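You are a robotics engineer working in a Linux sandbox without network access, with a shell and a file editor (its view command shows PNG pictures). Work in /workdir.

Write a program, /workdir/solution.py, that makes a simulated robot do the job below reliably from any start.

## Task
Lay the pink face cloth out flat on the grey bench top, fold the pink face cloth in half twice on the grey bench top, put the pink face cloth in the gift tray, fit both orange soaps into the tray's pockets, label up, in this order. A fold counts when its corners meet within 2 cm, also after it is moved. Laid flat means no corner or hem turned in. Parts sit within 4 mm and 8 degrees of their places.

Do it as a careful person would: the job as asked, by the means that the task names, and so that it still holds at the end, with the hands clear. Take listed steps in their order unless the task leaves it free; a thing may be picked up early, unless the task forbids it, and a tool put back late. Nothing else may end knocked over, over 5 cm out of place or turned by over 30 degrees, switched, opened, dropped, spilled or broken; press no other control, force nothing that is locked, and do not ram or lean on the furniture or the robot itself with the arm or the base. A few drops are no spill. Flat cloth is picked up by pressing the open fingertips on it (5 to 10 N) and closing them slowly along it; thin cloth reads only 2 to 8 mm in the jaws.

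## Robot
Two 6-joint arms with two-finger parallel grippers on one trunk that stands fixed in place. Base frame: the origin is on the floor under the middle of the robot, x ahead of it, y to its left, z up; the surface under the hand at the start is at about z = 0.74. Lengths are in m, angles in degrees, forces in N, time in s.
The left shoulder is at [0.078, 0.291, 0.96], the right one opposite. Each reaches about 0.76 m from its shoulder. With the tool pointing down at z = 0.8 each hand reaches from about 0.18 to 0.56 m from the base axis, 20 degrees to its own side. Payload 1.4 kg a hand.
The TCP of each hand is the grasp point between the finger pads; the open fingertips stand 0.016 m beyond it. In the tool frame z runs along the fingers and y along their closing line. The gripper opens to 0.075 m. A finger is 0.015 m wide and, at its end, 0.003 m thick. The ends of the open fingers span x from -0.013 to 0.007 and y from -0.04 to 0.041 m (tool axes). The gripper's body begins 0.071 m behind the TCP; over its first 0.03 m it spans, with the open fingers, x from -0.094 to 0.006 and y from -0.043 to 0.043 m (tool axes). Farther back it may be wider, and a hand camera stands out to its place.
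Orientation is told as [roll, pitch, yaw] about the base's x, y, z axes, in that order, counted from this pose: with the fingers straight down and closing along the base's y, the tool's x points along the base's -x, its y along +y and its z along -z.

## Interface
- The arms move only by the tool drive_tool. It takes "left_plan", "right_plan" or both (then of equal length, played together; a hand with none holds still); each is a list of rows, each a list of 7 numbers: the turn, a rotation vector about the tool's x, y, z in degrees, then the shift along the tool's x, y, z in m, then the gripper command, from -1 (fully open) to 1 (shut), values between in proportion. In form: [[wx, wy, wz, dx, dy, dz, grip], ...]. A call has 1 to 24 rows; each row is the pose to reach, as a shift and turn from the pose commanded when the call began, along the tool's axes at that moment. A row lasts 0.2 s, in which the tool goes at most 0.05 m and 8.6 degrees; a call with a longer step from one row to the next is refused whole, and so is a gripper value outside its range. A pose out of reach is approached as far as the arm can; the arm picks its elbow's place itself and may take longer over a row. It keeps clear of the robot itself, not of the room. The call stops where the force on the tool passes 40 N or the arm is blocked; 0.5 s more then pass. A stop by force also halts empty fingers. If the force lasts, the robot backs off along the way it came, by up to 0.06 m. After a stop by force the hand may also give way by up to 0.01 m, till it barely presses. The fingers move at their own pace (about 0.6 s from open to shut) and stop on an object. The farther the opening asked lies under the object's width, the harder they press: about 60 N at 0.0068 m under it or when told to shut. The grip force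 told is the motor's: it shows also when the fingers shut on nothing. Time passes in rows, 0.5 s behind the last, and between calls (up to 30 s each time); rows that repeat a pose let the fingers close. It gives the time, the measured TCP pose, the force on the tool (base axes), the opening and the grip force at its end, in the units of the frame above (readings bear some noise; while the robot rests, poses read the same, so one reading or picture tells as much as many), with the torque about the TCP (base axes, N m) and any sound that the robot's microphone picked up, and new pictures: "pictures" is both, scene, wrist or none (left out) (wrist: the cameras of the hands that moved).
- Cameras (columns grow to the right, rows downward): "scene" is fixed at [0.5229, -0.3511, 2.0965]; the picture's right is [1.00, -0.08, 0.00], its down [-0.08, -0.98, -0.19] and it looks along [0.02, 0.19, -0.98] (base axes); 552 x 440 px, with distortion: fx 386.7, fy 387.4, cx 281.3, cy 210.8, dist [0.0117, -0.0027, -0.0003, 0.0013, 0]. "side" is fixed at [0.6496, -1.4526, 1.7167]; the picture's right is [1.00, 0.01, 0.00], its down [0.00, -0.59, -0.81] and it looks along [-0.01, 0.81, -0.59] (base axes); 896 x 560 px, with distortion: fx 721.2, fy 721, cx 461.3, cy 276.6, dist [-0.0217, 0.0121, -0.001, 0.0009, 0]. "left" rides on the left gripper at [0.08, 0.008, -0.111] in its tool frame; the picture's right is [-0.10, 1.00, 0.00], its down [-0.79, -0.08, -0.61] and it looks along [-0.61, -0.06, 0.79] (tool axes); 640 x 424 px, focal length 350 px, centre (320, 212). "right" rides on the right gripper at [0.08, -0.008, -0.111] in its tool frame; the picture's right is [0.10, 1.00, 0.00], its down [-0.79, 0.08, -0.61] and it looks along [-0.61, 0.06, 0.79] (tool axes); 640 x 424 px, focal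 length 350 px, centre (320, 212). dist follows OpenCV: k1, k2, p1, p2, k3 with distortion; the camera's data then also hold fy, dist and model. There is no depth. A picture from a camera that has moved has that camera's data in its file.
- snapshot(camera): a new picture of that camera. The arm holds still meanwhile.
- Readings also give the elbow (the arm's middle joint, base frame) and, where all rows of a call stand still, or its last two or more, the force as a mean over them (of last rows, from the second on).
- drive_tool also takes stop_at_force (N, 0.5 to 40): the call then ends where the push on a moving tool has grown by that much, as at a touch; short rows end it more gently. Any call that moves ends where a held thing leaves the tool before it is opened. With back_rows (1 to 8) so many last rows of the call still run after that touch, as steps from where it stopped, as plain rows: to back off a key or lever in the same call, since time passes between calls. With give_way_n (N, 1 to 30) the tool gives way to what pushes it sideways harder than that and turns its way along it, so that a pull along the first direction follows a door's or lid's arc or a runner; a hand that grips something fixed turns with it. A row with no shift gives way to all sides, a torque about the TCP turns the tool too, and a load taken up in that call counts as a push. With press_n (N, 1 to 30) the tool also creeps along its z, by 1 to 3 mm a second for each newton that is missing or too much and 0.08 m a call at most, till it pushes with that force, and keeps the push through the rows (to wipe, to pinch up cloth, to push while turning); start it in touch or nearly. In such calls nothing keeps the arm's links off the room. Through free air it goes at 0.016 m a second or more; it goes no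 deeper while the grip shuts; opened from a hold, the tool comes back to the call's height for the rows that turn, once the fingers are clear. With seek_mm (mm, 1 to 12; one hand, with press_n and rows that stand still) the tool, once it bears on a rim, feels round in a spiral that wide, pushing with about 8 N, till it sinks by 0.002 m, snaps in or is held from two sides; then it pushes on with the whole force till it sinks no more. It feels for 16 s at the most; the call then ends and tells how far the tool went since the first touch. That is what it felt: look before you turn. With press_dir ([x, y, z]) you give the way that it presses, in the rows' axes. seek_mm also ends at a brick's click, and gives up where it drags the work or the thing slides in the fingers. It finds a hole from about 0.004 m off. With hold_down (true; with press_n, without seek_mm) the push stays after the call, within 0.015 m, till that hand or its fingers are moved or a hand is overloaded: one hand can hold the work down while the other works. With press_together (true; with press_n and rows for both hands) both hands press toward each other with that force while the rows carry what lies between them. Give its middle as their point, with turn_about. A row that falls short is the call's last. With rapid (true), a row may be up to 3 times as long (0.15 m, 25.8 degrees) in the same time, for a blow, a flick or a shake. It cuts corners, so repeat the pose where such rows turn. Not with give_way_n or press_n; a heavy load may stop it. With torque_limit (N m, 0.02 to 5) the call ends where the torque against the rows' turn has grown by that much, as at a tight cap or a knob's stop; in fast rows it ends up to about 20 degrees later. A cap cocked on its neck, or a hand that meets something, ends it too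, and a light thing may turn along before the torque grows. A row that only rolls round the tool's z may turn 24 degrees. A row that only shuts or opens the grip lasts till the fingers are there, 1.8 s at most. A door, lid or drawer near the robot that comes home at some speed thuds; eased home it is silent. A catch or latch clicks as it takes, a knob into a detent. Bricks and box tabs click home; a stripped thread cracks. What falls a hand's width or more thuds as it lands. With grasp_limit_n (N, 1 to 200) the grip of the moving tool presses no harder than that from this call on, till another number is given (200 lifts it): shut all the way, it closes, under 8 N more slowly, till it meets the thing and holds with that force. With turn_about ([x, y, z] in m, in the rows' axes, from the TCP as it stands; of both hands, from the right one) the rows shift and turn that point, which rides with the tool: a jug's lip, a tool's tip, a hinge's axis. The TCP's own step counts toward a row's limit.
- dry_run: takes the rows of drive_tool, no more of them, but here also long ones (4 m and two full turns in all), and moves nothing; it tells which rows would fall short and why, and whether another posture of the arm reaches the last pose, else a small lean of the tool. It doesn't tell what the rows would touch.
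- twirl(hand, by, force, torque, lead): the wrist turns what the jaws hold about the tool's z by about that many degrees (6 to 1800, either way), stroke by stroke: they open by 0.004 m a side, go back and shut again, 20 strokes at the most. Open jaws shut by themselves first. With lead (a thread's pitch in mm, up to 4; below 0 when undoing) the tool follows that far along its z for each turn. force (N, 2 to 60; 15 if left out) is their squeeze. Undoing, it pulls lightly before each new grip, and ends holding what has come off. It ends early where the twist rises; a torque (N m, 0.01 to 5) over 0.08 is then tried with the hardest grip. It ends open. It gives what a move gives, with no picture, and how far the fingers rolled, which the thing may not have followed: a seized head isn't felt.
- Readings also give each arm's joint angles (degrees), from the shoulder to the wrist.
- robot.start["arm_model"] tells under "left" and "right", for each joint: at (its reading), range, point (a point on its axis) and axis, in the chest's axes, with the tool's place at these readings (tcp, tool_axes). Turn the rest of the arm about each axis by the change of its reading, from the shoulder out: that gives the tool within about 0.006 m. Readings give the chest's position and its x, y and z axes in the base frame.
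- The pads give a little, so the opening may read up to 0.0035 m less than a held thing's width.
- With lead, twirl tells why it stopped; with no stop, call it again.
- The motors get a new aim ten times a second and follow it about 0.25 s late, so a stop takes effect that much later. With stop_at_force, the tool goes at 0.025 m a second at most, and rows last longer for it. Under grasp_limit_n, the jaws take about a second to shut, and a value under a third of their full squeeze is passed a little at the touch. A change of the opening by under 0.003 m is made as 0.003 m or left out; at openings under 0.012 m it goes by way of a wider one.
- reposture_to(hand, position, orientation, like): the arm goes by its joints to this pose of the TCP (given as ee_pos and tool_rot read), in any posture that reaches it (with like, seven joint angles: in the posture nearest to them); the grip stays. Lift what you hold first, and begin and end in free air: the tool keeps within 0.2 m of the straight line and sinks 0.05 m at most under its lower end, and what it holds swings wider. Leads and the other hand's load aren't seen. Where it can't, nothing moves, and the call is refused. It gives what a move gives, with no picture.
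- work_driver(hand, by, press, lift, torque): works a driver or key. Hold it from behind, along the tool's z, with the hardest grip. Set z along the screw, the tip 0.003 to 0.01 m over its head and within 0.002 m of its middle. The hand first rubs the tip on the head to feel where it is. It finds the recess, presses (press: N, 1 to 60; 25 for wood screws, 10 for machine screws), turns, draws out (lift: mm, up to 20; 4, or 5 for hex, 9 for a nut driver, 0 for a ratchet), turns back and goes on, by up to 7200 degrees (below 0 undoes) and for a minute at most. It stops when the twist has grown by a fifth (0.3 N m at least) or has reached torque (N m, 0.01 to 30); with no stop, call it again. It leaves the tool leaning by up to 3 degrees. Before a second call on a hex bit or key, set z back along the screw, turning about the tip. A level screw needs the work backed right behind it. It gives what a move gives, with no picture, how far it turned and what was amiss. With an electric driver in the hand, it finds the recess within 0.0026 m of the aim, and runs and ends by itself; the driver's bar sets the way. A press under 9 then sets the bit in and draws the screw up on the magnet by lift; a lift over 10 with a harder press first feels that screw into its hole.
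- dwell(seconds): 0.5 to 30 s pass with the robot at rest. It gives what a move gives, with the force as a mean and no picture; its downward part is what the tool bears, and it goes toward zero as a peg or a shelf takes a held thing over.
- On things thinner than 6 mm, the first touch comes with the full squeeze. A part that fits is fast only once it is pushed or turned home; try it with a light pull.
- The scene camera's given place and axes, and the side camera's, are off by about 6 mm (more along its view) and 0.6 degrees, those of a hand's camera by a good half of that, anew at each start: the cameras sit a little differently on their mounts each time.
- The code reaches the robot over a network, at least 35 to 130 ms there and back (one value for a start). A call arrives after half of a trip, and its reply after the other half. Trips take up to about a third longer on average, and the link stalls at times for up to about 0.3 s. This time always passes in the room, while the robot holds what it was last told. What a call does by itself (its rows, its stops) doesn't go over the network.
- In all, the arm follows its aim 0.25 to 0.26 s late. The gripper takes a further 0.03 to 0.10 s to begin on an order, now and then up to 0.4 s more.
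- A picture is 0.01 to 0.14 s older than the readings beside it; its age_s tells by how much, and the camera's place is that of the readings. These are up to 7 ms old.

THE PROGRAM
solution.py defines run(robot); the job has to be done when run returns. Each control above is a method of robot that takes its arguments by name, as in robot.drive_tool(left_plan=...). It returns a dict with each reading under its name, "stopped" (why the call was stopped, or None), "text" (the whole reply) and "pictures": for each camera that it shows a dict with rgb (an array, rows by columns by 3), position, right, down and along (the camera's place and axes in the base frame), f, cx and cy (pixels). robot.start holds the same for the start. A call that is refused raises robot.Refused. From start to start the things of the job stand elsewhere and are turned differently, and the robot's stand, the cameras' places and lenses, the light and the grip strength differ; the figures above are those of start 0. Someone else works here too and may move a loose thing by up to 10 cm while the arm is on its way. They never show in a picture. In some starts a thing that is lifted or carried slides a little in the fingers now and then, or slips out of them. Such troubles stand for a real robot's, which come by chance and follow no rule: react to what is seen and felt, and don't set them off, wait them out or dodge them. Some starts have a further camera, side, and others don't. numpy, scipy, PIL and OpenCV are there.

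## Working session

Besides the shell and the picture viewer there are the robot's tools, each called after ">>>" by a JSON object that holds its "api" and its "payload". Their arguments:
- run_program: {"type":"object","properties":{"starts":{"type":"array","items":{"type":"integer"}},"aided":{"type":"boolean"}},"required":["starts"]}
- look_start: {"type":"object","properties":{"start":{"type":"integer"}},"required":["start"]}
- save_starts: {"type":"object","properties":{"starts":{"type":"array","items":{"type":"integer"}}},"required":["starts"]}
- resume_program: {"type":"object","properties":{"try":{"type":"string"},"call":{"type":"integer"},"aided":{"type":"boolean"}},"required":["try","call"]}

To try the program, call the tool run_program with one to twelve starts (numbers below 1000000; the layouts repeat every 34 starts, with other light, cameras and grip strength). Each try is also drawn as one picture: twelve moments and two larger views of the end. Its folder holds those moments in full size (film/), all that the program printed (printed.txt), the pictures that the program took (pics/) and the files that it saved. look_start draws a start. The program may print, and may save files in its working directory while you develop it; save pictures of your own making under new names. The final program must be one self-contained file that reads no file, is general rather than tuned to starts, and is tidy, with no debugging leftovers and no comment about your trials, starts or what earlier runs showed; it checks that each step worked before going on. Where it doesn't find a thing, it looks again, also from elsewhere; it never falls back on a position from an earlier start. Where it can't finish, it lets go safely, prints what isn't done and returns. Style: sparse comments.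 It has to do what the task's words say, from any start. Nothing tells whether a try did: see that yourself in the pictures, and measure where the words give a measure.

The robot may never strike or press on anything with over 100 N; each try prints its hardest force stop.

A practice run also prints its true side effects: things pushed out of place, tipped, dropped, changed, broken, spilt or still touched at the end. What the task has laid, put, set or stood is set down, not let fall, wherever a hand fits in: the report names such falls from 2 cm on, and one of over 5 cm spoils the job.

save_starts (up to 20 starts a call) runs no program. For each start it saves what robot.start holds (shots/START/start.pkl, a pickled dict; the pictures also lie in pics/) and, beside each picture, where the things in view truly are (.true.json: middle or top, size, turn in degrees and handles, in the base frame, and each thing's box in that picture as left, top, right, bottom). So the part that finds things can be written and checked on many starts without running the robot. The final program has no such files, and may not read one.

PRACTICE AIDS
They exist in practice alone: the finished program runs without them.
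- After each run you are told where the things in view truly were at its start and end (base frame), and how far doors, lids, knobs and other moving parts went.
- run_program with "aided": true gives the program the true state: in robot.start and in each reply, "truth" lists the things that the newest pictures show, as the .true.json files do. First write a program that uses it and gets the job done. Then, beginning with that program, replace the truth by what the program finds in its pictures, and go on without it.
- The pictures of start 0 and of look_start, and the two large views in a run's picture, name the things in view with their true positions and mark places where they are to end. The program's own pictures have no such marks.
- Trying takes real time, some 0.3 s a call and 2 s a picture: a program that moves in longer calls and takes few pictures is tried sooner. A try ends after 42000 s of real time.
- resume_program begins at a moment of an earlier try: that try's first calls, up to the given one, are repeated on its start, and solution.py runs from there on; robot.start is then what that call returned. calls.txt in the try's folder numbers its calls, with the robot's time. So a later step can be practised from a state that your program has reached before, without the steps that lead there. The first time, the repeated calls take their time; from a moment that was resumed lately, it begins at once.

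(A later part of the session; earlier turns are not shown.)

```bash
cd /workdir; cat src/e_cloth.py | sed -n 420,720p
```

```text
                best, idle = outline.area, idle * (not best)
            if idle > 5 or self.touches_tray(outline):
                moves, best, idle = [(self.shake_out,)], 0.0, -1
            else:
                moves = list(itertools.islice(self.moves(outline), stuck // 2 + 1))
            move, *details = moves[stuck // 2 % len(moves)]
            before, outline = outline, self.attempt(move, outline, *details)
            stuck, idle = stuck + 1 if outline.is_like(before) else 0, idle + 1
        raise Failed('the cloth does not lie flat')

    # Folding

    def frame_of(self, outline, ahead=None):
        """The outline's corners, near left, near right, far right, far left, and its axes."""
        quad = outline.quad()
        quad = np.roll(quad, -int(np.argmin((quad + np.roll(quad, -1, 0)) @ (self.ahead if ahead is None else ahead))), 0)
        return quad, unit(quad[2] + quad[3] - quad[0] - quad[1]), unit(quad[0] + quad[3] - quad[1] - quad[2])

    def steady(self, hand, *poses, least=-12):
        """Orientations of one pitch for the fingertips at places (xy, yaw, roll), or None."""
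        for pitch in sorted(range(least, 45, 2), key=abs):
            turns = [tool(yaw, pitch, roll) for _, yaw, roll in poses]
            places = [xy + self.shift[hand] for xy, *_ in poses]
            if all(reaches(hand, over(xy + k * unit(xy - base_of(hand)[:2]), z, R), R)
                   for xy, R in zip(places, turns) for k, z in ((-0.006, -0.02), (0.012, 0), (0.012, 0.04))):
                return turns
        return None

    def near_corners(self, outline):
        """The pinches for the first fold, if the flat cloth lies well for it."""
        quad, u, v = self.frame_of(outline)
        if norm((quad[0] + quad[1]) / 2 - self.near) > 0.07 or u @ self.ahead < 0.95:
            return None
        spots = {}
        for hand, corner in zip(HANDS, quad):
            s = SIGN[hand]
            at, yaw = corner - s * 0.022 * v + 0.036 * u, bearing(-s * v)
            turns = self.steady(hand, (at - 0.019 * u, yaw, s * 5), (corner - s * 0.022 * v + 0.13 * u, yaw, 0), least=14)
            if not turns:
                return None
            spots[hand] = Spot(at, corner, turns[1], u, 0.003)
        return spots

    def unroll(self, pins, level, width, rock=0.0, sweep=0.0):
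        """Undo a pinch: one finger pins the layers down while the other lets their edge out.

        The pinning finger leaves by a `sweep` over the edge, which lays it down if it still stands.
        """
        def stop(spot, w, z, out):
            xy, *rest = spot.stop(w, z, rock * w)
            return xy - out * sweep * spot.inward, *rest

        def stops(*steps):
            return {h: [stop(s, w, self.floor[h] + level + z, out) for w, z, out in steps] for h, s in pins.items()}

        widths = np.linspace(0.014, width, math.ceil((width - 0.014) / 0.009) + 1)
        self.carry(stops(*[(w, 0, 0) for w in widths]), hold=1)
        self.carry(stops((width, 0.009, 0), (width, 0.018, 0.1), (width, 0.025, 0.8), (width, 0.047, 1)))

    def crease_lag(self, hands, way, layers, span):
        """By how much the fold's lower part is still longer than `span`, as the hands see it; or None."""
        spans = []
        for hand in hands:
            out = left_of(way) * SIGN[hand]
            heights = self.lift[hand] + self.floor[hand] + np.array([0.001 + 0.004 * layers, 0.011 * layers])
            spans.append(span_of(self.rig.hand_view(hand), tips(*self.rig.pose(hand))[:2], way, out, heights))
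        log('  SPAN', [s and round(1000 * s, 1) for s in spans], span)  #DEV
        return None if None in spans or abs(np.mean(spans) - span) > 0.025 else np.mean(spans) - span

    def lay_on(self, shape, marks, ends, turns, way, layers, stages):
        """Bring held edges down on `ends` by sight, steeply so that nothing slides, and let them unroll.

        Each stage is (stops, search, trust, span, gain). The cameras look along the hem and judge that
        distance poorly, so it counts only by a share. The crease is steered to `span` from the far edge.
        """
        rig, start, side, ends = self.rig, dict(self.shift), left_of(way), dict(ends)

        def approach(*stops, **options):
            return self.carry({h: [(xy - x * way, self.floor[h] + z) for x, z in stops] for h, xy in ends.items()},
                              turns, 0.015, hold=1, **options)

        for stops, search, trust, span, gain in stages:
            if not approach(*stops):
                break
            if search < 0.03:
                rig.settle(list(ends), 0.002, 2)
            rig.stay(list(ends), pictures='wrist')
            before = dict(self.shift)
            for hand in ends:
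                self.sight(hand, shape, marks[hand], 0.022, search, self.floor[hand] + EDGE[layers] + 0.001)
            seen = np.array([self.shift[h] - start[h] for h in ends])
            # Where the lower layer has swung round, the upper one unrolls aslant.
            swing = (seen[0] - seen[1]) @ way + 0.021 if len(seen) > 1 else 0.0
            aside = trust * np.clip(seen.mean(0) @ side + 0.1 * swing, -0.025, 0.025)
            log('  ASIDE', round(1000 * swing), (seen @ side * 1000).round(), round(1000 * aside))  #DEV
            for hand, change in zip(ends, seen):
                self.shift[hand] = self.shift[hand] + (aside - change @ side) * side
            lag = self.crease_lag(ends, way, layers, span) if gain else None
            if lag is not None:
                moved = np.mean([self.shift[h] - before[h] for h in ends], 0) @ way
                ends = {h: xy + (gain * lag - moved) * way for h, xy in ends.items()}
            dev_track('lay', self, *VAR['uv'])  #DEV
        else:
            level = 0.003 + 0.005 * layers
            pins = {h: Spot(xy - 0.003 * way, None, tool(yaw_of(turns[h]), pitch_of(turns[h])), -way)
                    for h, xy in ends.items()}
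            if approach((0.005, 0.018 + 0.008 * layers), (0, 0.004 + 0.008 * layers)):
                self.carry({h: [(*s.stop(0.006, self.floor[h] + level)[:2], None, s.R)] for h, s in pins.items()},
                           None, 0.008, hold=1)
                self.unroll(pins, level, 0.04 + 0.006 * layers, -0.3, 0.03 * (layers == 1))
        self.shift = start

    def first_fold(self, outline):
        """Lift the near hem till the rest has slid closer, then lay it on the far hem."""
        log('FOLD1')  #DEV
        quad, u, v = self.frame_of(outline)
        dev_order(quad); VAR['uv'] = u, v  #DEV
        spots = self.near_corners(outline)
        if not self.pinch(quad, spots, 0.048, exact=True):
            return
        slid, ends = quad - 0.115 * u, {}
        marks, turns = dict(zip(HANDS, slid[:1:-1])), {h: s.R for h, s in spots.items()}
        for hand, spot in spots.items():
            grip = spot.at - spot.mark
            short = grip @ u + 0.011 + 0.008 * SIGN[hand]
            # The upper layer is set off to the right, as the inner layers creep out in the second fold.
            ends[hand] = marks[hand] - short * u + (grip @ v - 0.014) * v
            log('BITE', hand, round(1000 * grip @ u), round(1000 * grip @ v), self.rig.width(hand))  #DEV
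        if self.carry({h: [(s.at + 0.003 * u, 0.03), (s.at - 0.04 * u, 0.145)] for h, s in spots.items()}, turns):
            self.lay_on(slid, marks, ends, turns, u, 1, [([(0.101, 0.085), (0.091, 0.06)], 0.06, 0.4, None, 0),
                                                         ([(0.062, 0.075), (0.04, 0.068)], 0.04, 0.9, 0.1375, 1.3),
                                                         ([(0.04, 0.068)], 0.03, 0.95, 0.1364, 1.2),
                                                         ([(0.022, 0.055), (0.012, 0.04)], 0.02, 0.95, 0.129, 0.3)])

    def second_fold(self, outline, least):
        """Lay the strip's left end on its right one, if the jaws hold a thickness of at `least` that."""
        log('FOLD2')  #DEV
        rig, hand, bite, inset = self.rig, 'left', 0.039, 0.05
        quad, u, v = self.frame_of(outline)
        VAR['uv'] = u, v  #DEV
        left, right = unit(quad[0] - quad[3]), unit(quad[1] - quad[2])
        edge, end = quad[3] + inset * left, quad[2] + inset * right
        turns = self.steady(hand, (edge, bearing(u), 0), (end + bite * v, bearing(u), 0), least=0)
        if not turns:
            return self.slide(quad, self.place(0.09, 0))
        spot = Spot(edge - bite * v, quad[3] + 0.5 * inset * left, turns[0], -v, 0.006)
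        if not self.pinch(quad, {hand: spot}, bite + 0.014, 2, True, push=8.0):
            return
        # The hand keeps its distance from the first crease.
        crease = unit(quad[0] - quad[1])
        end = spot.at + ((end + edge - 2 * spot.at) @ v + 0.004) * crease - 0.001 * left_of(crease)
        rise = [(spot.at + f * (end - spot.at), z) for f, z in ((0.3, 0.085), (0.45, 0.095))]
        if (self.carry({hand: [(spot.at - 0.004 * v, 0.025, None, spot.stop(0, 0)[3])]}) and rig.width(hand) > least
                and self.carry({hand: rise}, {hand: turns[0]}) and rig.width(hand) > least):
            self.lay_on(quad, {hand: quad[2]}, {hand: end}, {hand: turns[1]}, -v, 2,
                        [([(0.062, 0.096)], 0.06, 0.2, None, 0),
                         ([(0.042, 0.088), (0.022, 0.07)], 0.04, 0.2, 0.136, 0.9),
                         ([(0.011, 0.053)], 0.02, 0.2, 0.132, 1.0)])
        else:
            log('NOTE thin', rig.width(hand))  #DEV
            # The lower layer is slipping out: draw the end back taut and let it settle.
            self.carry({hand: [(spot.at + 0.008 * v, 0.04, None, turns[0])]})
            self.carry({hand: [(spot.at + 0.02 * v, 0.04, 0.04), (spot.at + 0.035 * v, 0.05, 0.06)]},
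                       {hand: turns[0]}, 0.008)

    # Stowing

    def slide(self, quad, to):
        """Press the open fingers on the folded cloth and shift it as a whole."""
        log('SLIDE', quad.mean(0), to)  #DEV
        at = quad.mean(0)
        for hand in sorted(HANDS, key=lambda h: norm(at - base_of(h)[:2])):
            yaw = bearing(at - base_of(hand)[:2])
            turns = self.steady(hand, (at, yaw, 0), (to, yaw, 0))
            if turns:
                break
        else:
            raise Failed('the folded cloth is out of reach')
        turn = {hand: turns[0]}
        if (self.hover(quad, {hand: Spot(at, at, turns[0])}, 0.056, 4, 0.07)
                and self.carry({hand: [(at, 0.012)]}, turn, 0.01)
                and self.carry({hand: [(at, 0.009)]}, turn, push=5.0, hold=1)):
            self.carry({hand: [(to, 0.009)]}, turn, 0.01, push=5.0, hold=1)

    def in_tray(self, points):
        return (points - self.tray[0][:2]) @ self.tray[1][:2, :2]

    def overhang(self, points):
        """How far the points reach beyond the tray's bed."""
        return abs(self.in_tray(points) - BED[:2]).max() - HALF_BED

    def stow_plan(self, at, inward, off):
        """How best to pinch the packet at a place and land it: (orientation, turn in the tray), or None."""
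        hand, plans, yaw = 'right', [], bearing(inward) - 90
        poses = (at - 0.025 * inward, yaw, 8), (at, yaw, 40)
        for turn in (0, 90, 180, 270):
            end, trail = landing(self.tray, turn, off)
            azimuth, final = bearing(end - base_of(hand)[:2]), bearing(trail) - 90
            if abs(wrap(final - azimuth)) < 100:
                both = self.steady(hand, *poses, (end, final, 35), (end + 0.06 * trail, final, 40),
                                   (end - 0.025 * trail, final, 10), least=-4)
                turns = both or self.steady(hand, *poses, least=-4)
                if turns:
                    pitch = pitch_of(turns[0])
                    plans.append((abs(pitch) + 50 * (not both) + 0.1 * abs(wrap(final - yaw)), tool(yaw, pitch), turn))
        log('  plans', [(round(c), round(pitch_of(R)), t) for c, R, t in plans])  #DEV
        return min(plans, key=lambda p: p[0])[1:] if plans else None

    def stow(self, outline, bite, least):
        """Scoop the packet up beside its open corner and draw it down into the tray."""
        log('STOW')  #DEV
        rig, hand = self.rig, 'right'
        quad, u, v = self.frame_of(outline, self.spine)
        at, axes = quad[1] + 0.027 * unit(quad[0] - quad[1]) + bite * u, np.array([u, v])
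        plan = self.stow_plan(at, u, axes @ (at - quad.mean(0)))
        if not plan:
            return self.slide(quad, self.place(0.06, -0.07))
        R, turn = plan
        spot = Spot(at, quad[1] + 0.02 * v, R, u, 0.012)

        def goal(tray):
            end, trail = landing(tray, turn, axes @ (spot.at - quad.mean(0)))
            return Spot(end, None, rz(math.radians(bearing(trail) - bearing(u))) @ R, trail, 0.008, spot.trim)

        def down(*stops, **options):
            return self.carry({hand: [(end.at + x * end.inward, self.floor[hand] + BED_LEVEL + z, None,
                                       end.stop(0, 0, 0.004 * (z > 0.03))[3]) for x, z in stops]}, **options)

        # The tray is sighted by the hand that is to land the packet, while its view is still free.
        end = goal(self.tray)
        above = self.paths({hand: [((end.at + points_of(self.tray, BED)[:2]) / 2, 0.13)]}, {hand: end.R})
        rig.travel({hand: above[hand][0][:2]}, 0.06, hold=1, pictures='wrist')
        shift = np.r_[self.shift[hand], 0]
        seen = sight_tray(rig.hand_view(hand), (self.tray[0] + shift, self.tray[1]), 0.8)
        log('  tray', None if seen is None else (seen[0] - self.tray[0] - shift) * 1000, DBG); DBG.clear()  #DEV
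        if not self.pinch(quad, {hand: spot}, bite + 0.018, 4, True, 8.0):
            return
        rig.stay([hand], pictures='wrist'); dev_state('held', u, v)  #DEV
        if rig.width(hand) < least:
            log('NOTE thin', rig.width(hand))  #DEV
            return self.unroll({hand: spot}, 0.013, bite + 0.012)
        end = goal(self.tray if seen is None else (seen[0] - np.r_[self.shift[hand], 0], seen[1]))
        if not (self.carry({hand: [(spot.at + x * u, z) for x, z in ((0.005, 0.045), (0.025, 0.095), (0.03, 0.15))]},
                           {hand: spot.stop(0, 0)[3]})
                and down((0.06, 0.15), step=0.025, hold=1)):
            return
        now = find_tray(rig.fixed_view(), 0.5)
        log('  tray now', None if now is None else (now[0] - self.tray[0]) * 1000, DBG); DBG.clear()  #DEV
        if now is not None and norm(now[0] - self.tray[0]) > 0.03:
            anew = goal((now[0], now[1]))
            if norm(anew.at - end.at) > 0.025:
                log('NOTE tray moved', anew.at - end.at)  #DEV
                end = anew
                down((0.06, 0.15), step=0.025, hold=1)
        if (down((0.055, 0.105), (0.035, 0.069), (0.013, 0.044), step=0.012)
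                and down((0.002, 0.029), (0, 0.022), step=0.01, hold=1)):
            self.spine = end.inward
            rig.stay([hand], pictures='wrist'); dev_state('down', self.spine, left_of(self.spine))  #DEV
            self.unroll({hand: end}, 0.013 + BED_LEVEL, bite + 0.012)
            rig.stay([hand], pictures='wrist')  #DEV

    # The whole

    def fold(self, outline):
        """Fold the flat cloth twice."""
        outline = self.attempt(self.first_fold, outline)
        dev_state('fold1', *VAR['uv'])  #DEV
        for least in (0.0058, 0.0058, 0.0058, 0.003, 0.003):
            if not outline.is_folded(1, 0.5):
                break
            self.spine = left_of(self.frame_of(outline)[1])
            outline = self.attempt(self.second_fold, outline, least)
            dev_state('fold2', self.spine, left_of(self.spine))  #DEV
        return outline

    def put_in(self, outline):
        """Stow the packet as long as it lies folded on the bench."""
        for bite, least in ((0.046, 0.007), (0.052, 0.007), (0.052, 0.007), (0.052, 0.005), (0.052, 0.005)):
            if not outline.is_folded(0.5, 0.5) or self.touches_tray(outline):
                break
            outline = self.attempt(self.stow, outline, bite, least)
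            dev_state('stow', self.spine, left_of(self.spine)); dev_tray(self, outline)  #DEV
        return outline

    def touches_tray(self, outline):
        return (abs(self.in_tray(outline.points)) < TRAY[:2] - 0.004).all(1).any()

    def finish(self):
        """Spread, fold and stow the cloth, beginning anew whenever it comes undone."""
        outline = self.look()
        for rounds in range(8):
            outline = self.spread(outline, rounds and outline.area < 0.56 * CLOTH ** 2)
            outline = self.put_in(self.fold(outline))
            if outline.is_folded(0.5, 0.5) and self.overhang(outline.points) < 0.012:
                return
        raise Failed('the cloth does not lie folded in the tray')
```

```bash
cd /workdir; cat src/c_rig.py; cat src/z_dev.py; cat src/g_run.py src/x31.py src/x33.py; cat mk.sh
```

```text
# ---------------------------------------------------------------- motion

class Arm:
    """What one arm was told, what it is meant to do, and how it lags."""

    def __init__(self, pose, width):
        self.sent = self.goal = pose
        self.width = width
        self.adrift = False
        self.side = np.zeros(6)
        self.lead = np.array([-FRICTION, FRICTION])
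        self.mounts = []
        self.grey = None


class Rig:
    """Moves the hands through absolute poses, leading each joint by its friction."""

    def __init__(self, robot):
        self.robot = robot
        self.reply = robot.start
        self.scene = None, None
        self.has_side = 'side' in self.reply.get('pictures', {})
        self.arms = {h: Arm(self.pose(h), 0.0 if self.squeeze(h) > 3 else self.width(h)) for h in HANDS}
        for hand in HANDS:
            if hand in self.reply.get('pictures', {}):
                self.hand_view(hand)

    def pose(self, hand):
        R = Rot.from_euler('xyz', self.reply[hand + '_tool_rot'], degrees=True).as_matrix() @ DOWN
        return np.array(self.reply[hand + '_ee_pos'], float), R

    def width(self, hand):
        return self.reply[hand + '_width']

    def squeeze(self, hand):
        return self.reply[hand + '_finger_force']

    def aims(self, hand, poses, push):
        arm = self.arms[hand]
        before, aims = inverse(hand, *arm.goal), []
        for p, R, width in poses:
            q = inverse(hand, p, R)
            if q is not None and before is not None:
                arm.side = np.clip(arm.side + (q - before) / math.radians(0.25), -1, 1)
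                lead = arm.lead.mean(0) + arm.side * (arm.lead[1] - arm.lead[0]) / 2
                if push:
                    lead = lead - push * forward(hand, q)[2][2] / STIFFNESS
                p, R, _ = forward(hand, q + lead)
            aims.append((p, R, width))
            before = q
        return aims

    @staticmethod
    def subdivide(starts, paths, step, degrees):
        rows, now = {h: [] for h in paths}, dict(starts)
        for stops in zip(*paths.values()):
            legs, count = {}, 1
            for hand, stop in zip(paths, stops):
                p0, R0, w0 = now[hand]
                now[hand] = p, R, w = [old if new is None else new for old, new in zip(now[hand], stop)]
                legs[hand] = p0, R0, w0, p - p0, turn_between(R0, R), w - w0
                count = max(count, math.ceil(norm(p - p0) / step - 1e-6),
                            math.ceil(math.degrees(norm(legs[hand][4])) / degrees - 1e-6))
            for hand, (p0, R0, w0, dp, dr, dw) in legs.items():
                rows[hand] += [(p0 + f * dp, R0 @ turn_of(f * dr), w0 + f * dw)
                               for f in np.arange(1, count + 1) / count]
        return rows

    def plans(self, rows):
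        plans = {}
        for hand, poses in rows.items():
            (p0, R0), before = self.arms[hand].sent, np.zeros(3)
            plan = plans[hand + '_plan'] = []
            for p, R, width in poses:
                turn = np.degrees(turn_between(R0, R))
                before = min((turn, turn - 360 * unit(turn)), key=lambda t: norm(t - before))
                plan.append(np.r_[before, R0.T @ (p - p0), np.clip(round(1 - 2 * width / SPAN, 4), -1, 1)].tolist())
        return plans

    def feasible(self, rows):
        sparse = {h: r[::-math.ceil(len(r) / 24)][::-1] for h, r in rows.items()}
        text = self.robot.dry_run(**self.plans(sparse))['text']
        if 'fall short' in text: log('  | DRY', text[:200])  #DEV
        return 'fall short' not in text

    def move(self, paths, step=0.03, push=0.0, hold=0, check=False, pictures=None, **options):
        """Play paths of (position, orientation, opening), None keeping a value; True if not cut short."""
        arms = {h: self.arms[h] for h in paths}
        sides = {h: a.side for h, a in arms.items()}
        pace = 3 if options.get('rapid') else 1
        poses = self.subdivide({h: (*a.goal, a.width) for h, a in arms.items()}, paths, step, 7.5 * pace)
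        aims = {h: self.aims(h, poses[h], push) for h in arms}
        rows = self.subdivide({h: (*a.sent, a.width) for h, a in arms.items()}, aims, 0.049 * pace, 8.4 * pace)
        if check and not self.feasible(rows):
            for hand, arm in arms.items():
                arm.side = sides[hand]
            return False
        rows = {h: r + r[-1:] * hold for h, r in rows.items()}
        left = len(next(iter(rows.values())))
        while left:
            done = min(left, 24)
            extra = {'pictures': pictures} if pictures and done == left else {}
            self.reply = self.robot.drive_tool(**self.plans({h: r[:done] for h, r in rows.items()}),
                                               **options, **extra)
            dev_reply(self.reply)  #DEV
            short = re.findall(r'out of reach.*?row (\d+).*?short by ([\d.]+) m', self.reply['text'])
            if short:
                done = min(int(row) for row, _ in short)
            for hand, arm in arms.items():
                *arm.sent, arm.width = rows[hand][done - 1]
                arm.adrift |= bool(short)
            if self.reply['stopped'] or any(float(by) > 0.003 for _, by in short):
                for hand, arm in arms.items():
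                    arm.goal, arm.side = self.pose(hand), np.zeros(6)
                    if self.reply['stopped']:
                        arm.sent = arm.goal
                return False
            rows, left = {h: r[done:] for h, r in rows.items()}, left - done
        for hand, arm in arms.items():
            arm.goal = poses[hand][-1][:2]
        return True

    def stay(self, hands, rows=1, **options):
        return self.move({h: [(None, None, None)] * rows for h in hands}, **options)

    def grip(self, hands, width, **options):
        return self.move({h: [(None, None, width)] for h in hands}, **options)

    def travel(self, goals, width=None, then=None, **options):
        """Go to poses through free air along the joints' own arcs, and on through `then`."""
        paths = {}
        for hand, goal in goals.items():
            q0, q1 = inverse(hand, *self.arms[hand].goal), inverse(hand, *goal)
            paths[hand] = [(*goal, width)] if q0 is None else (q0, q1)
        count = 1
        for hand, ends in paths.items():
            if len(ends) == 2:
                (p0, R0), (p1, R1) = self.arms[hand].goal, goals[hand]
                count = max(count, math.ceil(norm(p1 - p0) / 0.037),
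                            math.ceil(math.degrees(norm(turn_between(R0, R1))) / 7))
        for hand, ends in paths.items():
            if len(ends) == 2:
                floor = min(self.arms[hand].goal[0][2], goals[hand][0][2])
                steps = [forward(hand, ends[0] + (ends[1] - ends[0]) * k / count)[:2] for k in range(1, count + 1)]
                paths[hand] = [(np.r_[p[:2], max(p[2], floor)], R, width) for p, R in steps]
            else:
                paths[hand] = ends * count
            paths[hand] += then[hand] if then else []
        return self.move(paths, step=0.044, check=True, **options)

    def settle(self, hands, within=0.002, tries=3, **options):
        """Work off what the joints' friction has left of the error."""
        for _ in range(tries):
            astray = []
            for hand in hands:
                arm, now = self.arms[hand], self.pose(hand)
                if norm(now[0] - arm.goal[0]) < within and norm(turn_between(now[1], arm.goal[1])) < 0.02:
                    continue
                wanted, reached = inverse(hand, *arm.goal), inverse(hand, *now)
                if wanted is None or reached is None:
                    continue
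                astray.append(hand)
                for j, error in enumerate(wanted - reached):
                    if abs(error) > math.radians(0.07):
                        if abs(arm.side[j]) > 0.9:
                            arm.lead[int(arm.side[j] > 0), j] += 0.9 * error
                        arm.side[j] = math.copysign(1, error)
                arm.lead = np.clip(arm.lead, np.array([-FRICTION, FRICTION]) - 0.025,
                                   np.array([-FRICTION, FRICTION]) + 0.025)
            if not astray:
                break
            self.stay(hands, 2, **options)

    def rise(self, hands, height, width=None):
        """Straight up until the fingertips are that high."""
        paths = {}
        for hand in hands:
            p, R = self.arms[hand].goal
            end = tips(p, R)
            if end[2] < BENCH + height - 0.002:
                paths[hand] = [(*leaning(hand, end[:2], height, R), width)]
        return self.move(paths) if paths else True

    def park(self, hands=HANDS):
        """Out of the way at the sides, with open fingers."""
        goals = {}
        for hand in hands:
            R = tool(55 * SIGN[hand])
            goal = over((0.21, 0.53 * SIGN[hand]), 0.17, R), R
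            if norm(self.arms[hand].goal[0] - goal[0]) > 0.01:
                goals[hand] = goal
        self.rise(goals, 0.1)
        if goals and not self.travel(goals, SPAN):
            for hand in goals:
                self.arms[hand].adrift = True
        for hand, (p, R) in goals.items():
            arm = self.arms[hand]
            if arm.adrift:
                rpy = Rot.from_matrix(R @ DOWN).as_euler('xyz', degrees=True)
                try:
                    self.reply = self.robot.reposture_to(hand=hand, position=p.tolist(), orientation=rpy.tolist())
                except self.robot.Refused:
                    continue
                dev_show(self, hand, 'reposture')  #DEV
                arm.sent = arm.goal = self.pose(hand) if self.reply['stopped'] else (p, R)
                arm.side, arm.adrift = np.zeros(6), False

    def hand_view(self, hand):
        """The hand camera's picture in the last reply, placed by the fingertips that it shows."""
        if hand not in self.reply.get('pictures', {}):
            self.stay([hand], pictures='wrist')
        arm, view = self.arms[hand], View(self.reply['pictures'][hand])
        p, R = self.pose(hand)
        if self.width(hand) > 0.035 and self.squeeze(hand) < 2:
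            error = view.mount_error(p, R, self.width(hand))
            if error is not None:
                arm.mounts.append(error)
        if arm.mounts:
            view.at = view.at + R @ np.median(arm.mounts, 0)
        view.hide_gripper(p, R, self.width(hand))
        view.balance()
        return view

    def fixed_view(self, camera='scene'):
        reply = self.robot.snapshot(camera=camera)
        dev_reply(reply)  #DEV
        view = View(reply['pictures'][camera])
        ahead = [[0.3, -0.3, BENCH], [0.75, -0.3, BENCH], [0.75, 0.35, BENCH], [0.3, 0.35, BENCH]]
        region = cv2.fillConvexPoly(np.zeros_like(view.seen), view.pixels(ahead).astype(np.int32), 1)
        view.balance(region > 0)
        return view

    def outlooks(self):
        """Views of the bench: the scene camera's first, then those from elsewhere."""
        self.park()
        if self.scene[0] is not self.reply:
            self.scene = self.reply, self.fixed_view()
        yield self.scene[1]
        yield self.fixed_view()
        if self.has_side:
            yield self.fixed_view('side')
        for y in (0.25, 0.0):
            for hand in HANDS:
                R = tool(0, 55)
                if self.travel({hand: leaning(hand, (0.4, y * SIGN[hand]), 0.4, R)}, hold=1, pictures='wrist'):
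                    view = self.hand_view(hand)
                    self.park()
                    yield view

    def search(self, finder, what):
        for view in self.outlooks():
            found = finder(view)
            if found:
                return found
        raise Failed(f'{what} is not to be seen')
import time, traceback
np.set_printoptions(precision=3, suppress=True, linewidth=220)
LOG = open('log.txt', 'w'); T0 = time.time(); TRUTH = {}; NOW = [0]; VAR = {}
def log(*a): print(*a, file=LOG, flush=True)
def dev_reply(r):
    NOW[0] = r.get('time_s', NOW[0])
    soaps = []
    for t in r.get('truth') or []:
        TRUTH[t['name']] = t
        if 'guest soap' in t['name']: soaps.append(t)
    if soaps: TRUTH['soaps'] = soaps
    extra = [l for l in r['text'].split('\n') if l.startswith(('stopped', 'left hand', 'right hand', 'sound', 'heard'))]
    if extra: log('  |', str(extra)[:230])
def dev_show(rig, hands, tag):
    for h in ([hands] if isinstance(hands, str) else hands):
        p, R = rig.pose(h); L = rig.reply
        log(f"  {tag:7s} t={L['time_s']:.0f} {h[0]} p={p} e={((p - rig.arms[h].goal[0]) * 1000).round(1)} rot={np.round(L[h + '_tool_rot'])} F={np.round(L.get(h + '_mean force', L[h + '_wrist_force']))} w={L[h + '_width']} ff={L[h + '_finger_force']}")
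def dev_side(rig):
    try: dev_reply(rig.robot.snapshot(camera='side'))
    except Exception: pass
def dev_outline(o):
    c = TRUTH.get('pink face cloth'); s = ''
    if c:
        oc = np.array(c['own_corners']); s = f"open={c['lies_open']} top={c['top_z']} oc={oc.round(3).tolist()}"
    log(f"LOOK t={NOW[0]:.0f}/{time.time() - T0:.0f} area={o.area / CLOTH ** 2:.2f} angles={[round(k.angle) for k in o.corners]} {s}")
def dev_gaps(tag, u, v):
    c = TRUTH.get('pink face cloth')
    if not c: return
    oc = np.array(c['own_corners']); B = np.array([u, v])
    log('GAPS', tag, ' '.join(f"{i}-{j}:{((B @ (oc[i, :2] - oc[j, :2])) * 1000).round().astype(int).tolist()}" for i, j in ((1, 0), (2, 3), (0, 3), (1, 2))), 'z', ((oc[:, 2] - BENCH) * 1000).round().astype(int).tolist(), 'max', round(1000 * max(norm(a[:2] - b[:2]) for a in oc for b in oc)))
def which(robot):
    k = np.array(robot.start['pictures']['scene']['position'])
    return min(KEYS, key=lambda i: np.linalg.norm(KEYS[i] - k))

def dev_pose(pose): return f"{(pose[0] * 1000).round(1)} {Rot.from_matrix(pose[1]).as_euler('xyz', degrees=True).round(1)}".replace('  ', ' ')
def dev_misfit():
    t = TRUTH.get('wooden gift tray')
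    if not t: return ''
    tray = level_pose(t['centre'], 0.772, t['yaw'])
    fits = [(misfit(level_pose(s['centre'], s['centre'][2], s['yaw']), tray, k), s['tilt']) for s in TRUTH.get('soaps', []) for k in (0, 1)]
    return ' '.join(f"true {(f[0][0] * 1000).round(1)} {f[0][1]:.0f} {f[1]}" for f in fits if norm(f[0][0][:2]) < 0.04) + f" tray {t['centre'][:2]} {t['yaw']}"

def dev_resync(rig):
    for h in HANDS:
        R = tool(55 * SIGN[h]); p = over((0.21, 0.53 * SIGN[h]), 0.17, R)
        rig.reply = rig.robot.reposture_to(hand=h, position=p.tolist(), orientation=Rot.from_matrix(R @ DOWN).as_euler('xyz', degrees=True).tolist())
        rig.arms[h].sent = rig.arms[h].goal = (p, R)
def true_pairs(u, v):
    """fold 1: {hand: top - bottom}"""
    oc = np.array(TRUTH['pink face cloth']['own_corners']); k = np.argsort(-oc[:, :2] @ v); out = {}
    for h, pair in zip(HANDS, (k[:2], k[2:])):
        b, t = pair[np.argsort(oc[pair, 2])]; out[h] = (t, b)
    return out
def dev_state(tag, u, v):
    c = TRUTH['pink face cloth']; oc = np.array(c['own_corners']); B = np.array([u, v]); P = VAR.get('pairs')
    if not P: return
    r = lambda a: np.round(np.asarray(a) * 1000).astype(int).tolist()
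    A, Bq, C, D = P['right'][1], P['right'][0], P['left'][0], P['left'][1]
    d = lambda i, j: r(B @ (oc[i, :2] - oc[j, :2]))
    far = norm(oc[A, :2] - oc[D, :2]) > 0.15
    log('ST', tag, f"B-A{d(Bq, A)} C-D{d(C, D)}" if far else f"B{d(Bq, A)} C{d(C, A)} D{d(D, A)} max={round(1000 * max(norm(a[:2] - b[:2]) for a in oc for b in oc))}",
        'z', r(oc[[A, Bq, C, D], 2] - BENCH), 'A', r(B @ oc[A, :2]), *(['D', r(B @ oc[D, :2])] if far else []), 'top', r(c['top_z'] - BENCH), f't={NOW[0]:.0f}')
    SHOTS.append((NOW[0], tag, oc[[A, Bq, C, D]].tolist())); __import__('json').dump(SHOTS, open('shots.json', 'w'))
SHOTS = []
dev_gaps = dev_state
def dev_track(tag, job, u, v):
    """own corners (ordered as at the flat look) and fingertips, in u, v"""
    oc = np.array(TRUTH['pink face cloth']['own_corners'])[VAR['order']]; B = np.array([u, v])
    r = lambda a: np.round(np.asarray(a) * 1000).astype(int).tolist()
    f = lambda p: r(np.r_[B @ p[:2], p[2] - BENCH])
    log('TR', tag, 'L tip', f(tips(*job.rig.pose('left'))), 'C', f(oc[0]), 'D', f(oc[3]), 'sh', r(B @ job.shift['left']), '| R tip', f(tips(*job.rig.pose('right'))), 'B', f(oc[1]), 'A', f(oc[2]), 'sh', r(B @ job.shift['right']), 'top', r(TRUTH['pink face cloth']['top_z'] - BENCH))
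def dev_order(quad):
    oc = np.array(TRUTH['pink face cloth']['own_corners'])[:, :2]
    VAR['order'] = k = [int(np.argmin(np.linalg.norm((oc - oc.mean(0)) - (q - quad.mean(0)), axis=1))) for q in quad]
    VAR['pairs'] = dict(left=(k[0], k[3]), right=(k[1], k[2]))
def dev_bite(job, spots, u, v):
    job.rig.stay(HANDS, pictures='wrist'); dev_reply(job.rig.robot.snapshot(camera='scene')); dev_track('pinch', job, u, v)
    oc = np.array(TRUTH['pink face cloth']['own_corners'])[VAR['order']]
    log('BITE', *[f"{h[0]} gauged {(s.at - s.mark) @ u * 1000:.0f} true {265 - (oc[j, :2] - oc[i, :2]) @ u * 1000:.0f}" for (h, s), (i, j) in zip(spots.items(), ((0, 3), (1, 2)))])
def dev_view(job, tag, hand, xy, way):
    P = VAR['pairs']; oc = np.array(TRUTH['pink face cloth']['own_corners'])[[P['right'][1], P['right'][0], P['left'][0], P['left'][1]]]
    rig = job.rig; pic = dict(rig.reply['pictures'][hand]); pic['rgb'] = np.asarray(pic['rgb'], np.uint8)
    __import__('pickle').dump(dict(pic=pic, pose=rig.pose(hand), hand=hand, xy=xy + job.shift[hand], way=way, oc=oc, mounts=rig.arms[hand].mounts, floor=job.floor[hand]), open(f'view_{tag}_{NOW[0]:.0f}.pkl', 'wb'))
    log('  view', tag, hand)

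def dev_tray(job, o):
    w = job.spine; c = points_of(job.tray, BED)[:2]; rel = (o.points - c) @ np.array([w, left_of(w)]).T
    log('BED along', (rel[:, 0].min() * 1000).round(), (rel[:, 0].max() * 1000).round(), 'across', (rel[:, 1].min() * 1000).round(), (rel[:, 1].max() * 1000).round(), 'area', round(o.area / CLOTH ** 2, 3), 'overhang', round(job.overhang(o.points), 3), 'tray', job.tray[0][:2].round(3))
def quiet(f):
    def g(*a, **k):
        try: return f(*a, **k)
        except (KeyError, TypeError): return None
    return g
dev_state, dev_track, dev_order, dev_misfit = map(quiet, (dev_state, dev_track, dev_order, dev_misfit))


def run(robot):
    rig = Rig(robot)
    cloth, soaps = Cloth(rig), Soaps(rig)
    left = ['folding the cloth and putting it in the tray', 'fitting the soaps']
    try:
        for step in (cloth.finish, soaps.fill):
            step()
            left.pop(0)
    except (Failed, robot.Refused) as why:
        print(f'Not done: {" and ".join(left)} ({why}).')
    try:
        cloth.let_go()
        rig.park()
    except (Failed, robot.Refused) as why:
        print(f'The hands could not be parked ({why}).')
real_run=run
def run(robot):
    dev_reply(robot.start); VAR['cap']=CAP
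    try: real_run(robot)
    except Exception: log('  | EXC',traceback.format_exc()[-600:])
    log('END',NOW[0],dev_misfit())
CAP=420
real_run=run
def run(robot):
    dev_reply(robot.start); VAR['cap']=CAP
    Soaps.fill=lambda self:None
    try: real_run(robot)
    except Exception: log('  | EXC',traceback.format_exc()[-600:])
    log('END',NOW[0],dev_misfit())
CAP=450
#!/bin/sh
cd /workdir; cat src/a_base.py src/b_vision.py src/c_rig.py $(ls src/d_*.py 2>/dev/null) src/e_cloth.py $(ls src/f_*.py 2>/dev/null) src/z_dev.py keys.py "$@" > solution.py
```

```bash
cd /workdir; for s in 128 207 139 214; do echo "=== $s"; awk '/^STOW/{c++} c==1' runs/050_start$s/log.txt | cut -c1-210 | head -48; done
```

```text
=== 128
STOW
  plans [(14, 12, 0), (69, 12, 90), (23, 12, 270)]
  tray [  4.763 -33.182  -2.472] {'rough': 0.97, 'tray': [0.42, 0.99, 0.99, 0.99, 0.99, 0.99, 0.99, 0.99, 0.99, 0.99]}
  sight right [ 3. -2.] [-4. 29.] 0.93
  sight right [ 1. -2.] [-1. 27.] 0.93
  touch   t=324 r p=[0.448 0.05  0.77 ] e=[-4.2 -3.  -3.4] rot=[ 17. -11.  -1.] F=[3. 4. 4.] w=0.064 ff=0.0
  level right -4.6 3.3
  touch   t=328 r p=[0.45  0.058 0.768] e=[-2.1  2.9  4.3] rot=[  7. -12.   1.] F=[3. 3. 8.] w=0.064 ff=0.0
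  sight right [-7.  7.] [ 0. 25.] 0.85
  gauge r in=-4.2 side=2.4 level=11.0
  LEVEL r layers=4 bench=5.8 step=9.9 trim=0.8
  pinch   t=332 r p=[0.451 0.076 0.762] e=[ 2.  -4.4  5.8] rot=[41. -8. -6.] F=[-5. -7. 15.] w=0.01 ff=50.0
ST held B[2, -1] C[-12, 5] D[-2, -1] max=15 z [4, 11, 34, 30] A [46, -489] top 43 t=333
  carry   t=335 r p=[0.451 0.111 0.9  ] e=[ 3.   0.1 -5.5] rot=[41. -9. -6.] F=[-0. -1. -5.] w=0.0095 ff=49.3
  carry   t=340 r p=[ 0.447 -0.393  0.911] e=[ 2.9 -7.7 -4.3] rot=[ 39. -11. -17.] F=[-8.  6. -2.] w=0.0095 ff=48.3
  tray now [ 0.13   0.166 -0.003] {'rough': 1.08, 'tray': (1.08, 0.864545973110654)}
  carry   t=344 r p=[ 0.437 -0.436  0.806] e=[ 1.6 -4.9 -3.4] rot=[ 39. -11. -17.] F=[-7.  7.  1.] w=0.0095 ff=48.8
  carry   t=345 r p=[ 0.435 -0.442  0.787] e=[ 1.5  0.7 -2.1] rot=[ 32. -11. -16.] F=[ 0. -1.  2.] w=0.0092 ff=47.6
ST down B[4, -7] C[-8, 0] D[1, -7] max=14 z [29, 42, 67, 61] A [-352, -536] top 71 t=346
  carry   t=348 r p=[ 0.429 -0.463  0.784] e=[-0.3  1.4 -2.6] rot=[ 10. -12. -12.] F=[ 8. -5. -3.] w=0.058 ff=0.0
  carry   t=350 r p=[ 0.432 -0.465  0.832] e=[ 2.9 -0.5 -0.8] rot=[  9. -12. -12.] F=[-1. -0. -4.] w=0.058 ff=0.1
LOOK t=353/1199 area=0.24 angles=[115, 92, 93, 110, 114] open=0.23 top=0.801 oc=[[0.469, -0.463, 0.767], [0.458, -0.476, 0.748], [0.452, -0.483, 0.753], [0.457, -0.476, 0.77]]
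ST stow B[-8, 5] C[0, 1] D[15, -8] max=26 z [8, 13, 30, 27] A [-384, -537] top 61 t=353
BED along -100.0 50.0 across -87.0 47.0 area 0.238 overhang 0.003 tray [ 0.425 -0.367]
SHAKE right [ 0.398 -0.366] True
  sight right [ -1. -21.] [-0. 32.] 0.96
  sight right [-4. -2.] [-1. 11.] 0.96
  pinch   t=364 r p=[ 0.392 -0.357  0.767] e=[-0.4  0.4  1.8] rot=[  0.   0. -51.] F=[-1.  1. 11.] w=0.0085 ff=30.2
  carry   t=366 r p=[ 0.398 -0.359  0.858] e=[ 5.  -1.4 -0.9] rot=[  0.  -1. -51.] F=[ 0.  1. -4.] w=0.0083 ff=28.7
  carry   t=373 r p=[0.512 0.071 1.146] e=[-1.3  1.3 -4.7] rot=[  1. -63.  38.] F=[-8. -6. -6.] w=0.0065 ff=19.5
  carry   t=377 r p=[0.305 0.08  0.773] e=[0.3 1.2 6.5] rot=[ 0.  0. 39.] F=[2. 2. 4.] w=0.0065 ff=19.2
LOOK t=386/1293 area=0.32 angles=[116, 94, 105, 111, 100, 138] open=0.32 top=0.781 oc=[[0.417, 0.053, 0.764], [0.443, 0.121, 0.743], [0.479, 0.071, 0.744], [0.453, 0.057, 0.763]]
  holds [] []
PULL left [0.321 0.129] [0.28 0.27]
  sight left [ 8. -2.] [-9.  7.] 0.98
  sight left [0. 2.] [-1.  5.] 0.97
  pinch   t=404 l p=[0.328 0.12  0.759] e=[-3.2  0.7  5.8] rot=[ -1.   1. -58.] F=[-2. -1. 14.] w=0.0063 ff=14.9
  carry   t=406 l p=[0.325 0.14  0.796] e=[ 0.3 -0.7  3.8] rot=[  0.  -0. -58.] F=[ 4. -4. -1.] w=0.0035 ff=53.7
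  carry   t=408 l p=[0.283 0.263 0.761] e=[-7.   2.4  1.9] rot=[ -1.   1. -65.] F=[-0. -2.  7.] w=0.0035 ff=53.5
LOOK t=415/1392 area=0.32 angles=[109, 95, 101, 105, 98] open=0.33 top=0.783 oc=[[0.353, 0.189, 0.761], [0.396, 0.236, 0.743], [0.419, 0.173, 0.744], [0.387, 0.178, 0.761]]
  holds [] []
PULL left [0.396 0.227] [0.55 0.32]
  sight left [-3. -1.] [-1.  7.] 0.98
  sight left [-1.  0.] [-4.  6.] 0.98
  pinch   t=433 l p=[0.375 0.217 0.759] e=[ 2.6 -8.2  5.4] rot=[-3.  0. 23.] F=[-2.  0. 13.] w=0.0037 ff=7.9
  carry   t=434 l p=[0.399 0.235 0.794] e=[ 4.  -3.9  1.9] rot=[-2. -0. 24.] F=[-1. -1. -2.] w=0.0032 ff=5.4
  carry   t=436 l p=[0.527 0.314 0.762] e=[ 0.9 -4.2  2.1] rot=[-1.  0. 25.] F=[-11.  -2.   2.] w=0.0032 ff=5.4
LOOK t=442/1458 area=0.32 angles=[111, 92, 112, 108, 113] open=0.32 top=0.786 oc=[[0.5, 0.282, 0.763], [0.534, 0.326, 0.743], [0.575, 0.269, 0.743], [0.54, 0.273, 0.762]]
=== 207
STOW
  plans [(13, 8, 180), (28, 24, 270)]
  tray [18.565 -3.168 -2.912] {'rough': 1.45, 'tray': [0.99]}
  sight right [9. 1.] [-3.  2.] 0.97
  sight right [ 1. -4.] [6. 3.] 0.97
  touch   t=376 r p=[0.444 0.044 0.771] e=[-0.6  0.8  2.2] rot=[18. -7.  0.] F=[4. 4. 5.] w=0.0638 ff=0.1
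  level right 0.7 4.2
  touch   t=380 r p=[0.445 0.05  0.769] e=[0.1 5.  4.6] rot=[ 7. -8.  2.] F=[6. 4. 8.] w=0.0638 ff=0.0
  sight right [-5.  6.] [ 7. -1.] 0.91
  gauge r in=-1.1 side=-0.3 level=11.9
  LEVEL r layers=4 bench=6.7 step=10.5 trim=1.3
  pinch   t=384 r p=[0.445 0.071 0.768] e=[ 1.1 -2.  10.6] rot=[41. -5. -2.] F=[-6. -7. 16.] w=0.009 ff=52.0
ST held B[9, -5] C[-10, -1] D[1, 2] max=19 z [3, 10, 39, 34] A [43, -483] top 42 t=385
  carry   t=387 r p=[0.441 0.105 0.901] e=[-2.   2.1 -5.4] rot=[41. -6. -2.] F=[ 0. -1. -4.] w=0.009 ff=51.9
  carry   t=391 r p=[ 0.542 -0.18   0.918] e=[3.6 1.7 0.9] rot=[ 42.  -7. -53.] F=[8. 1. 0.] w=0.0081 ff=49.0
  tray now [ 0.264 -0.456 -0.01 ] {'rough': 0.71, 'tray': (0.71, 0.6028289192144373)}
  carry   t=394 r p=[ 0.509 -0.21   0.812] e=[5.4 1.8 1.4] rot=[ 41.  -7. -54.] F=[1. 1. 3.] w=0.0081 ff=49.2
  carry   t=395 r p=[ 0.507 -0.214  0.798] e=[12.3  5.3  7.3] rot=[ 34.  -8. -52.] F=[-2. -1.  3.] w=0.0081 ff=48.4
ST down B[15, -12] C[1, -5] D[10, -5] max=19 z [26, 39, 70, 64] A [229, -514] top 70 t=396
  carry   t=399 r p=[ 0.487 -0.229  0.791] e=[8.9 5.6 2.8] rot=[ 11.  -8. -50.] F=[-9. -0.  2.] w=0.0577 ff=0.3
  carry   t=400 r p=[ 0.481 -0.231  0.835] e=[ 3.4  3.3 -0.7] rot=[  9.  -8. -50.] F=[-1. -2. -4.] w=0.0574 ff=0.1
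LOOK t=405/1277 area=0.22 angles=[104, 97, 120, 101] open=0.23 top=0.796 oc=[[0.501, -0.257, 0.781], [0.49, -0.266, 0.78], [0.488, -0.261, 0.762], [0.508, -0.25, 0.758]]
ST stow B[-22, 5] C[-24, 0] D[-10, -1] max=24 z [18, 22, 40, 41] A [220, -522] top 56 t=405
BED along -55.0 90.0 across -75.0 59.0 area 0.224 overhang -0.008 tray [ 0.463 -0.201]
SHAKE right [ 0.477 -0.222] True
  sight right [  9. -13.] [7. 5.] 0.95
  sight right [ 13. -16.] [16. -8.] 0.91
  sight right [ 9. -2.] [ 29. -24.] 0.88
  pinch   t=426 r p=[ 0.514 -0.247  0.769] e=[-0.8  1.1  3.3] rot=[ 0.  0. 81.] F=[-1.  1. 12.] w=0.0122 ff=48.9
  carry   t=427 r p=[ 0.517 -0.248  0.854] e=[ 1.6  0.4 -6. ] rot=[-0.  0. 81.] F=[-2.  0. -4.] w=0.0113 ff=44.5
  carry   t=432 r p=[0.549 0.055 1.14 ] e=[-7.1  4.1 -9.8] rot=[-10. -66.  48.] F=[-10.  -8.  -8.] w=0.0101 ff=37.8
  carry   t=436 r p=[0.348 0.061 0.776] e=[0.3 1.9 8.8] rot=[-0. -1. 40.] F=[-3. -4.  6.] w=0.0099 ff=36.8
LOOK t=446/1453 area=0.26 angles=[94, 113, 104, 101] open=0.25 top=0.783 oc=[[0.344, 0.015, 0.763], [0.334, 0.015, 0.762], [0.331, 0.023, 0.753], [0.357, 0.023, 0.743]]
  holds [] []
PULL left [0.337 0.146] [0.28  0.285]
  sight left [  2. -15.] [ 11. -15.] 0.98
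  sight left [-2. -1.] [ 13. -30.] 0.95
  | ['stopped in row 7 (left hand): the held thing left the tool; the commanded pose is now the measured one']
  pinch   t=458 l p=[0.357 0.1   0.76 ] e=[-4.8 -0.2  6.9] rot=[ -1.   1. -48.] F=[-3.  1. 13.] w=0.0075 ff=26.7
  carry   t=459 l p=[0.355 0.12  0.789] e=[ 2.2 -0.9 -3.3] rot=[ -0.  -0. -48.] F=[ 5. -4. -1.] w=0.0072 ff=25.8
  carry   t=461 l p=[0.3   0.238 0.761] e=[-3.8 -1.6  1.6] rot=[ -0.   1. -57.] F=[-1. -4.  9.] w=0.007 ff=23.7
LOOK t=468/1527 area=0.26 angles=[100, 110, 83, 108] open=0.26 top=0.776 oc=[[0.267, 0.148, 0.76], [0.259, 0.147, 0.755], [0.261, 0.147, 0.743], [0.289, 0.14, 0.743]]
  holds [] []
  | EXC ion.py", line 1957, in run
    try: real_run(robot)
         ~~~~~~~~^^^^^^^
  File "solution.py", line 1944, in run
    step()
=== 139
STOW
  plans [(11, 6, 180), (32, 28, 270)]
  tray [17.317 -3.852 -4.994] {'rough': 1.46, 'tray': [1.0]}
  sight right [ 8. -1.] [-9.  6.] 0.98
  sight right [ 3. -2.] [-1.  5.] 0.97
  touch   t=245 r p=[0.433 0.048 0.771] e=[-4.6 -2.5  0.9] rot=[17. -6. -2.] F=[5. 4. 5.] w=0.0632 ff=0.0
  level right -0.4 3.7
  touch   t=249 r p=[0.433 0.048 0.768] e=[-5.  -4.   4.4] rot=[ 6. -6. -1.] F=[ 6.  4. 10.] w=0.0628 ff=0.1
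  sight right [-4.  6.] [2. 3.] 0.91
  gauge r in=-10.7 side=5.0 level=11.5
NOTE again
  touch   t=254 r p=[0.439 0.057 0.77 ] e=[-2.8 -4.1  6.4] rot=[ 6. -6. -1.] F=[-10.  -9.   7.] w=0.0632 ff=0.1
  sight right [-11.  -3.] [ 6. 11.] 0.9
  gauge r in=-1.5 side=2.8 level=13.5
  LEVEL r layers=4 bench=6.2 step=11.7 trim=2.5
  pinch   t=258 r p=[0.44  0.075 0.77 ] e=[ 0.9 -3.9 12.8] rot=[43. -4. -4.] F=[-6. -7. 16.] w=0.0084 ff=49.3
ST held B[2, 0] C[-15, -3] D[-10, -3] max=17 z [9, 13, 36, 36] A [76, -466] top 40 t=259
  carry   t=261 r p=[0.441 0.105 0.908] e=[ 2.  -4.4  2.8] rot=[42. -5. -5.] F=[-0. -1. -3.] w=0.008 ff=47.2
  carry   t=264 r p=[ 0.541 -0.181  0.927] e=[ 0.2 -0.4  9.1] rot=[ 43.  -6. -51.] F=[ 7.  0. -1.] w=0.008 ff=46.0
  tray now [ 0.017  0.423 -0.155] {'rough': 0.4, 'tray': (0.4, 0.5859348817766177)}
  carry   t=268 r p=[ 0.506 -0.217  0.814] e=[-0.1 -4.7  1.8] rot=[ 42.  -5. -52.] F=[1. 0. 3.] w=0.008 ff=46.0
  carry   t=269 r p=[ 0.504 -0.224  0.798] e=[ 6.4 -4.6  6.6] rot=[ 34.  -6. -52.] F=[ 1. -1.  4.] w=0.008 ff=46.6
ST down B[3, -1] C[-11, -2] D[-5, -6] max=14 z [26, 39, 65, 64] A [229, -518] top 65 t=270
  carry   t=272 r p=[ 0.48  -0.239  0.793] e=[-0.6 -5.   3.2] rot=[ 10.  -6. -50.] F=[-8. -0.  2.] w=0.0584 ff=0.2
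  carry   t=274 r p=[ 0.48  -0.24   0.844] e=[-0.4 -5.4  7.3] rot=[ 10.  -6. -50.] F=[-1. -2. -3.] w=0.0584 ff=0.1
LOOK t=279/1142 area=0.25 angles=[94, 96, 114, 103] open=0.25 top=0.785 oc=[[0.49, -0.271, 0.767], [0.48, -0.276, 0.759], [0.483, -0.259, 0.749], [0.494, -0.247, 0.748]]
ST stow B[-16, -2] C[-30, -12] D[-19, -15] max=32 z [8, 9, 19, 27] A [206, -512] top 45 t=279
BED along -67.0 82.0 across -62.0 71.0 area 0.251 overhang -0.017 tray [ 0.476 -0.203]
END 278.6  tray [0.475, -0.211] -136.0
=== 214
STOW
  plans [(10, 4, 180), (41, 38, 270)]
  tray [ 5.308  0.222 -3.252] {'rough': 1.47, 'tray': [1.0]}
  sight right [3. 0.] [-21.   3.] 0.96
  sight right [ 1. -3.] [-18.   3.] 0.96
  touch   t=198 r p=[0.416 0.038 0.767] e=[-3.8 -4.5  1.3] rot=[17. -3.  4.] F=[6. 5. 6.] w=0.0634 ff=0.0
  level right -0.1 0.1
  touch   t=201 r p=[0.419 0.045 0.765] e=[-0.6  0.3  4.6] rot=[ 6. -4.  5.] F=[2. 1. 8.] w=0.0635 ff=0.1
  sight right [-5.  1.] [-17.   0.] 0.89
  gauge r in=-1.3 side=0.6 level=12.0
  LEVEL r layers=4 bench=2.6 step=10.0 trim=0.9
  pinch   t=205 r p=[0.421 0.064 0.761] e=[ 3.9 -3.4  7.7] rot=[41. -3.  2.] F=[-4. -6. 15.] w=0.0101 ff=47.9
ST held B[3, 2] C[-14, 0] D[-4, -5] max=17 z [3, 10, 34, 31] A [29, -456] top 41 t=206
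  carry   t=208 r p=[0.418 0.095 0.896] e=[ 3.1 -2.3 -6.4] rot=[40. -3.  2.] F=[ 0. -1. -4.] w=0.0099 ff=46.3
  carry   t=212 r p=[ 0.592 -0.182  0.909] e=[-1.  -3.  -3.7] rot=[ 41.  -4. -52.] F=[-10.  -0.  -1.] w=0.0096 ff=44.1
  tray now None {'rough': 0.68, 'tray': (0.68, 0.4899485286998322)}
  carry   t=215 r p=[ 0.559 -0.21   0.808] e=[ 1.8 -1.3  0.7] rot=[ 40.  -4. -53.] F=[0. 1. 4.] w=0.0096 ff=44.2
  carry   t=217 r p=[ 0.557 -0.215  0.79 ] e=[8.3 0.8 3. ] rot=[ 33.  -5. -52.] F=[-2. -0.  3.] w=0.0095 ff=44.6
ST down B[-2, 3] C[-15, 1] D[-7, -5] max=15 z [30, 37, 64, 59] A [300, -547] top 64 t=218
  carry   t=220 r p=[ 0.534 -0.229  0.785] e=[2.9 1.1 0.7] rot=[ 10.  -4. -52.] F=[-12.  -1.   2.] w=0.0583 ff=0.2
  carry   t=222 r p=[ 0.533 -0.23   0.828] e=[ 2.   0.4 -3.3] rot=[  9.  -4. -51.] F=[-1. -0. -4.] w=0.0583 ff=0.0
LOOK t=227/965 area=0.26 angles=[93, 109, 116, 127, 113] open=0.26 top=0.789 oc=[[0.56, -0.254, 0.765], [0.543, -0.255, 0.77], [0.536, -0.252, 0.748], [0.552, -0.25, 0.748]]
ST stow B[-14, 9] C[-10, 2] D[4, -8] max=24 z [8, 8, 30, 25] A [270, -542] top 49 t=227
BED along -59.0 87.0 across -66.0 75.0 area 0.26 overhang -0.011 tray [ 0.551 -0.203]
END 226.6  tray [0.534, -0.204] -140.0
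```

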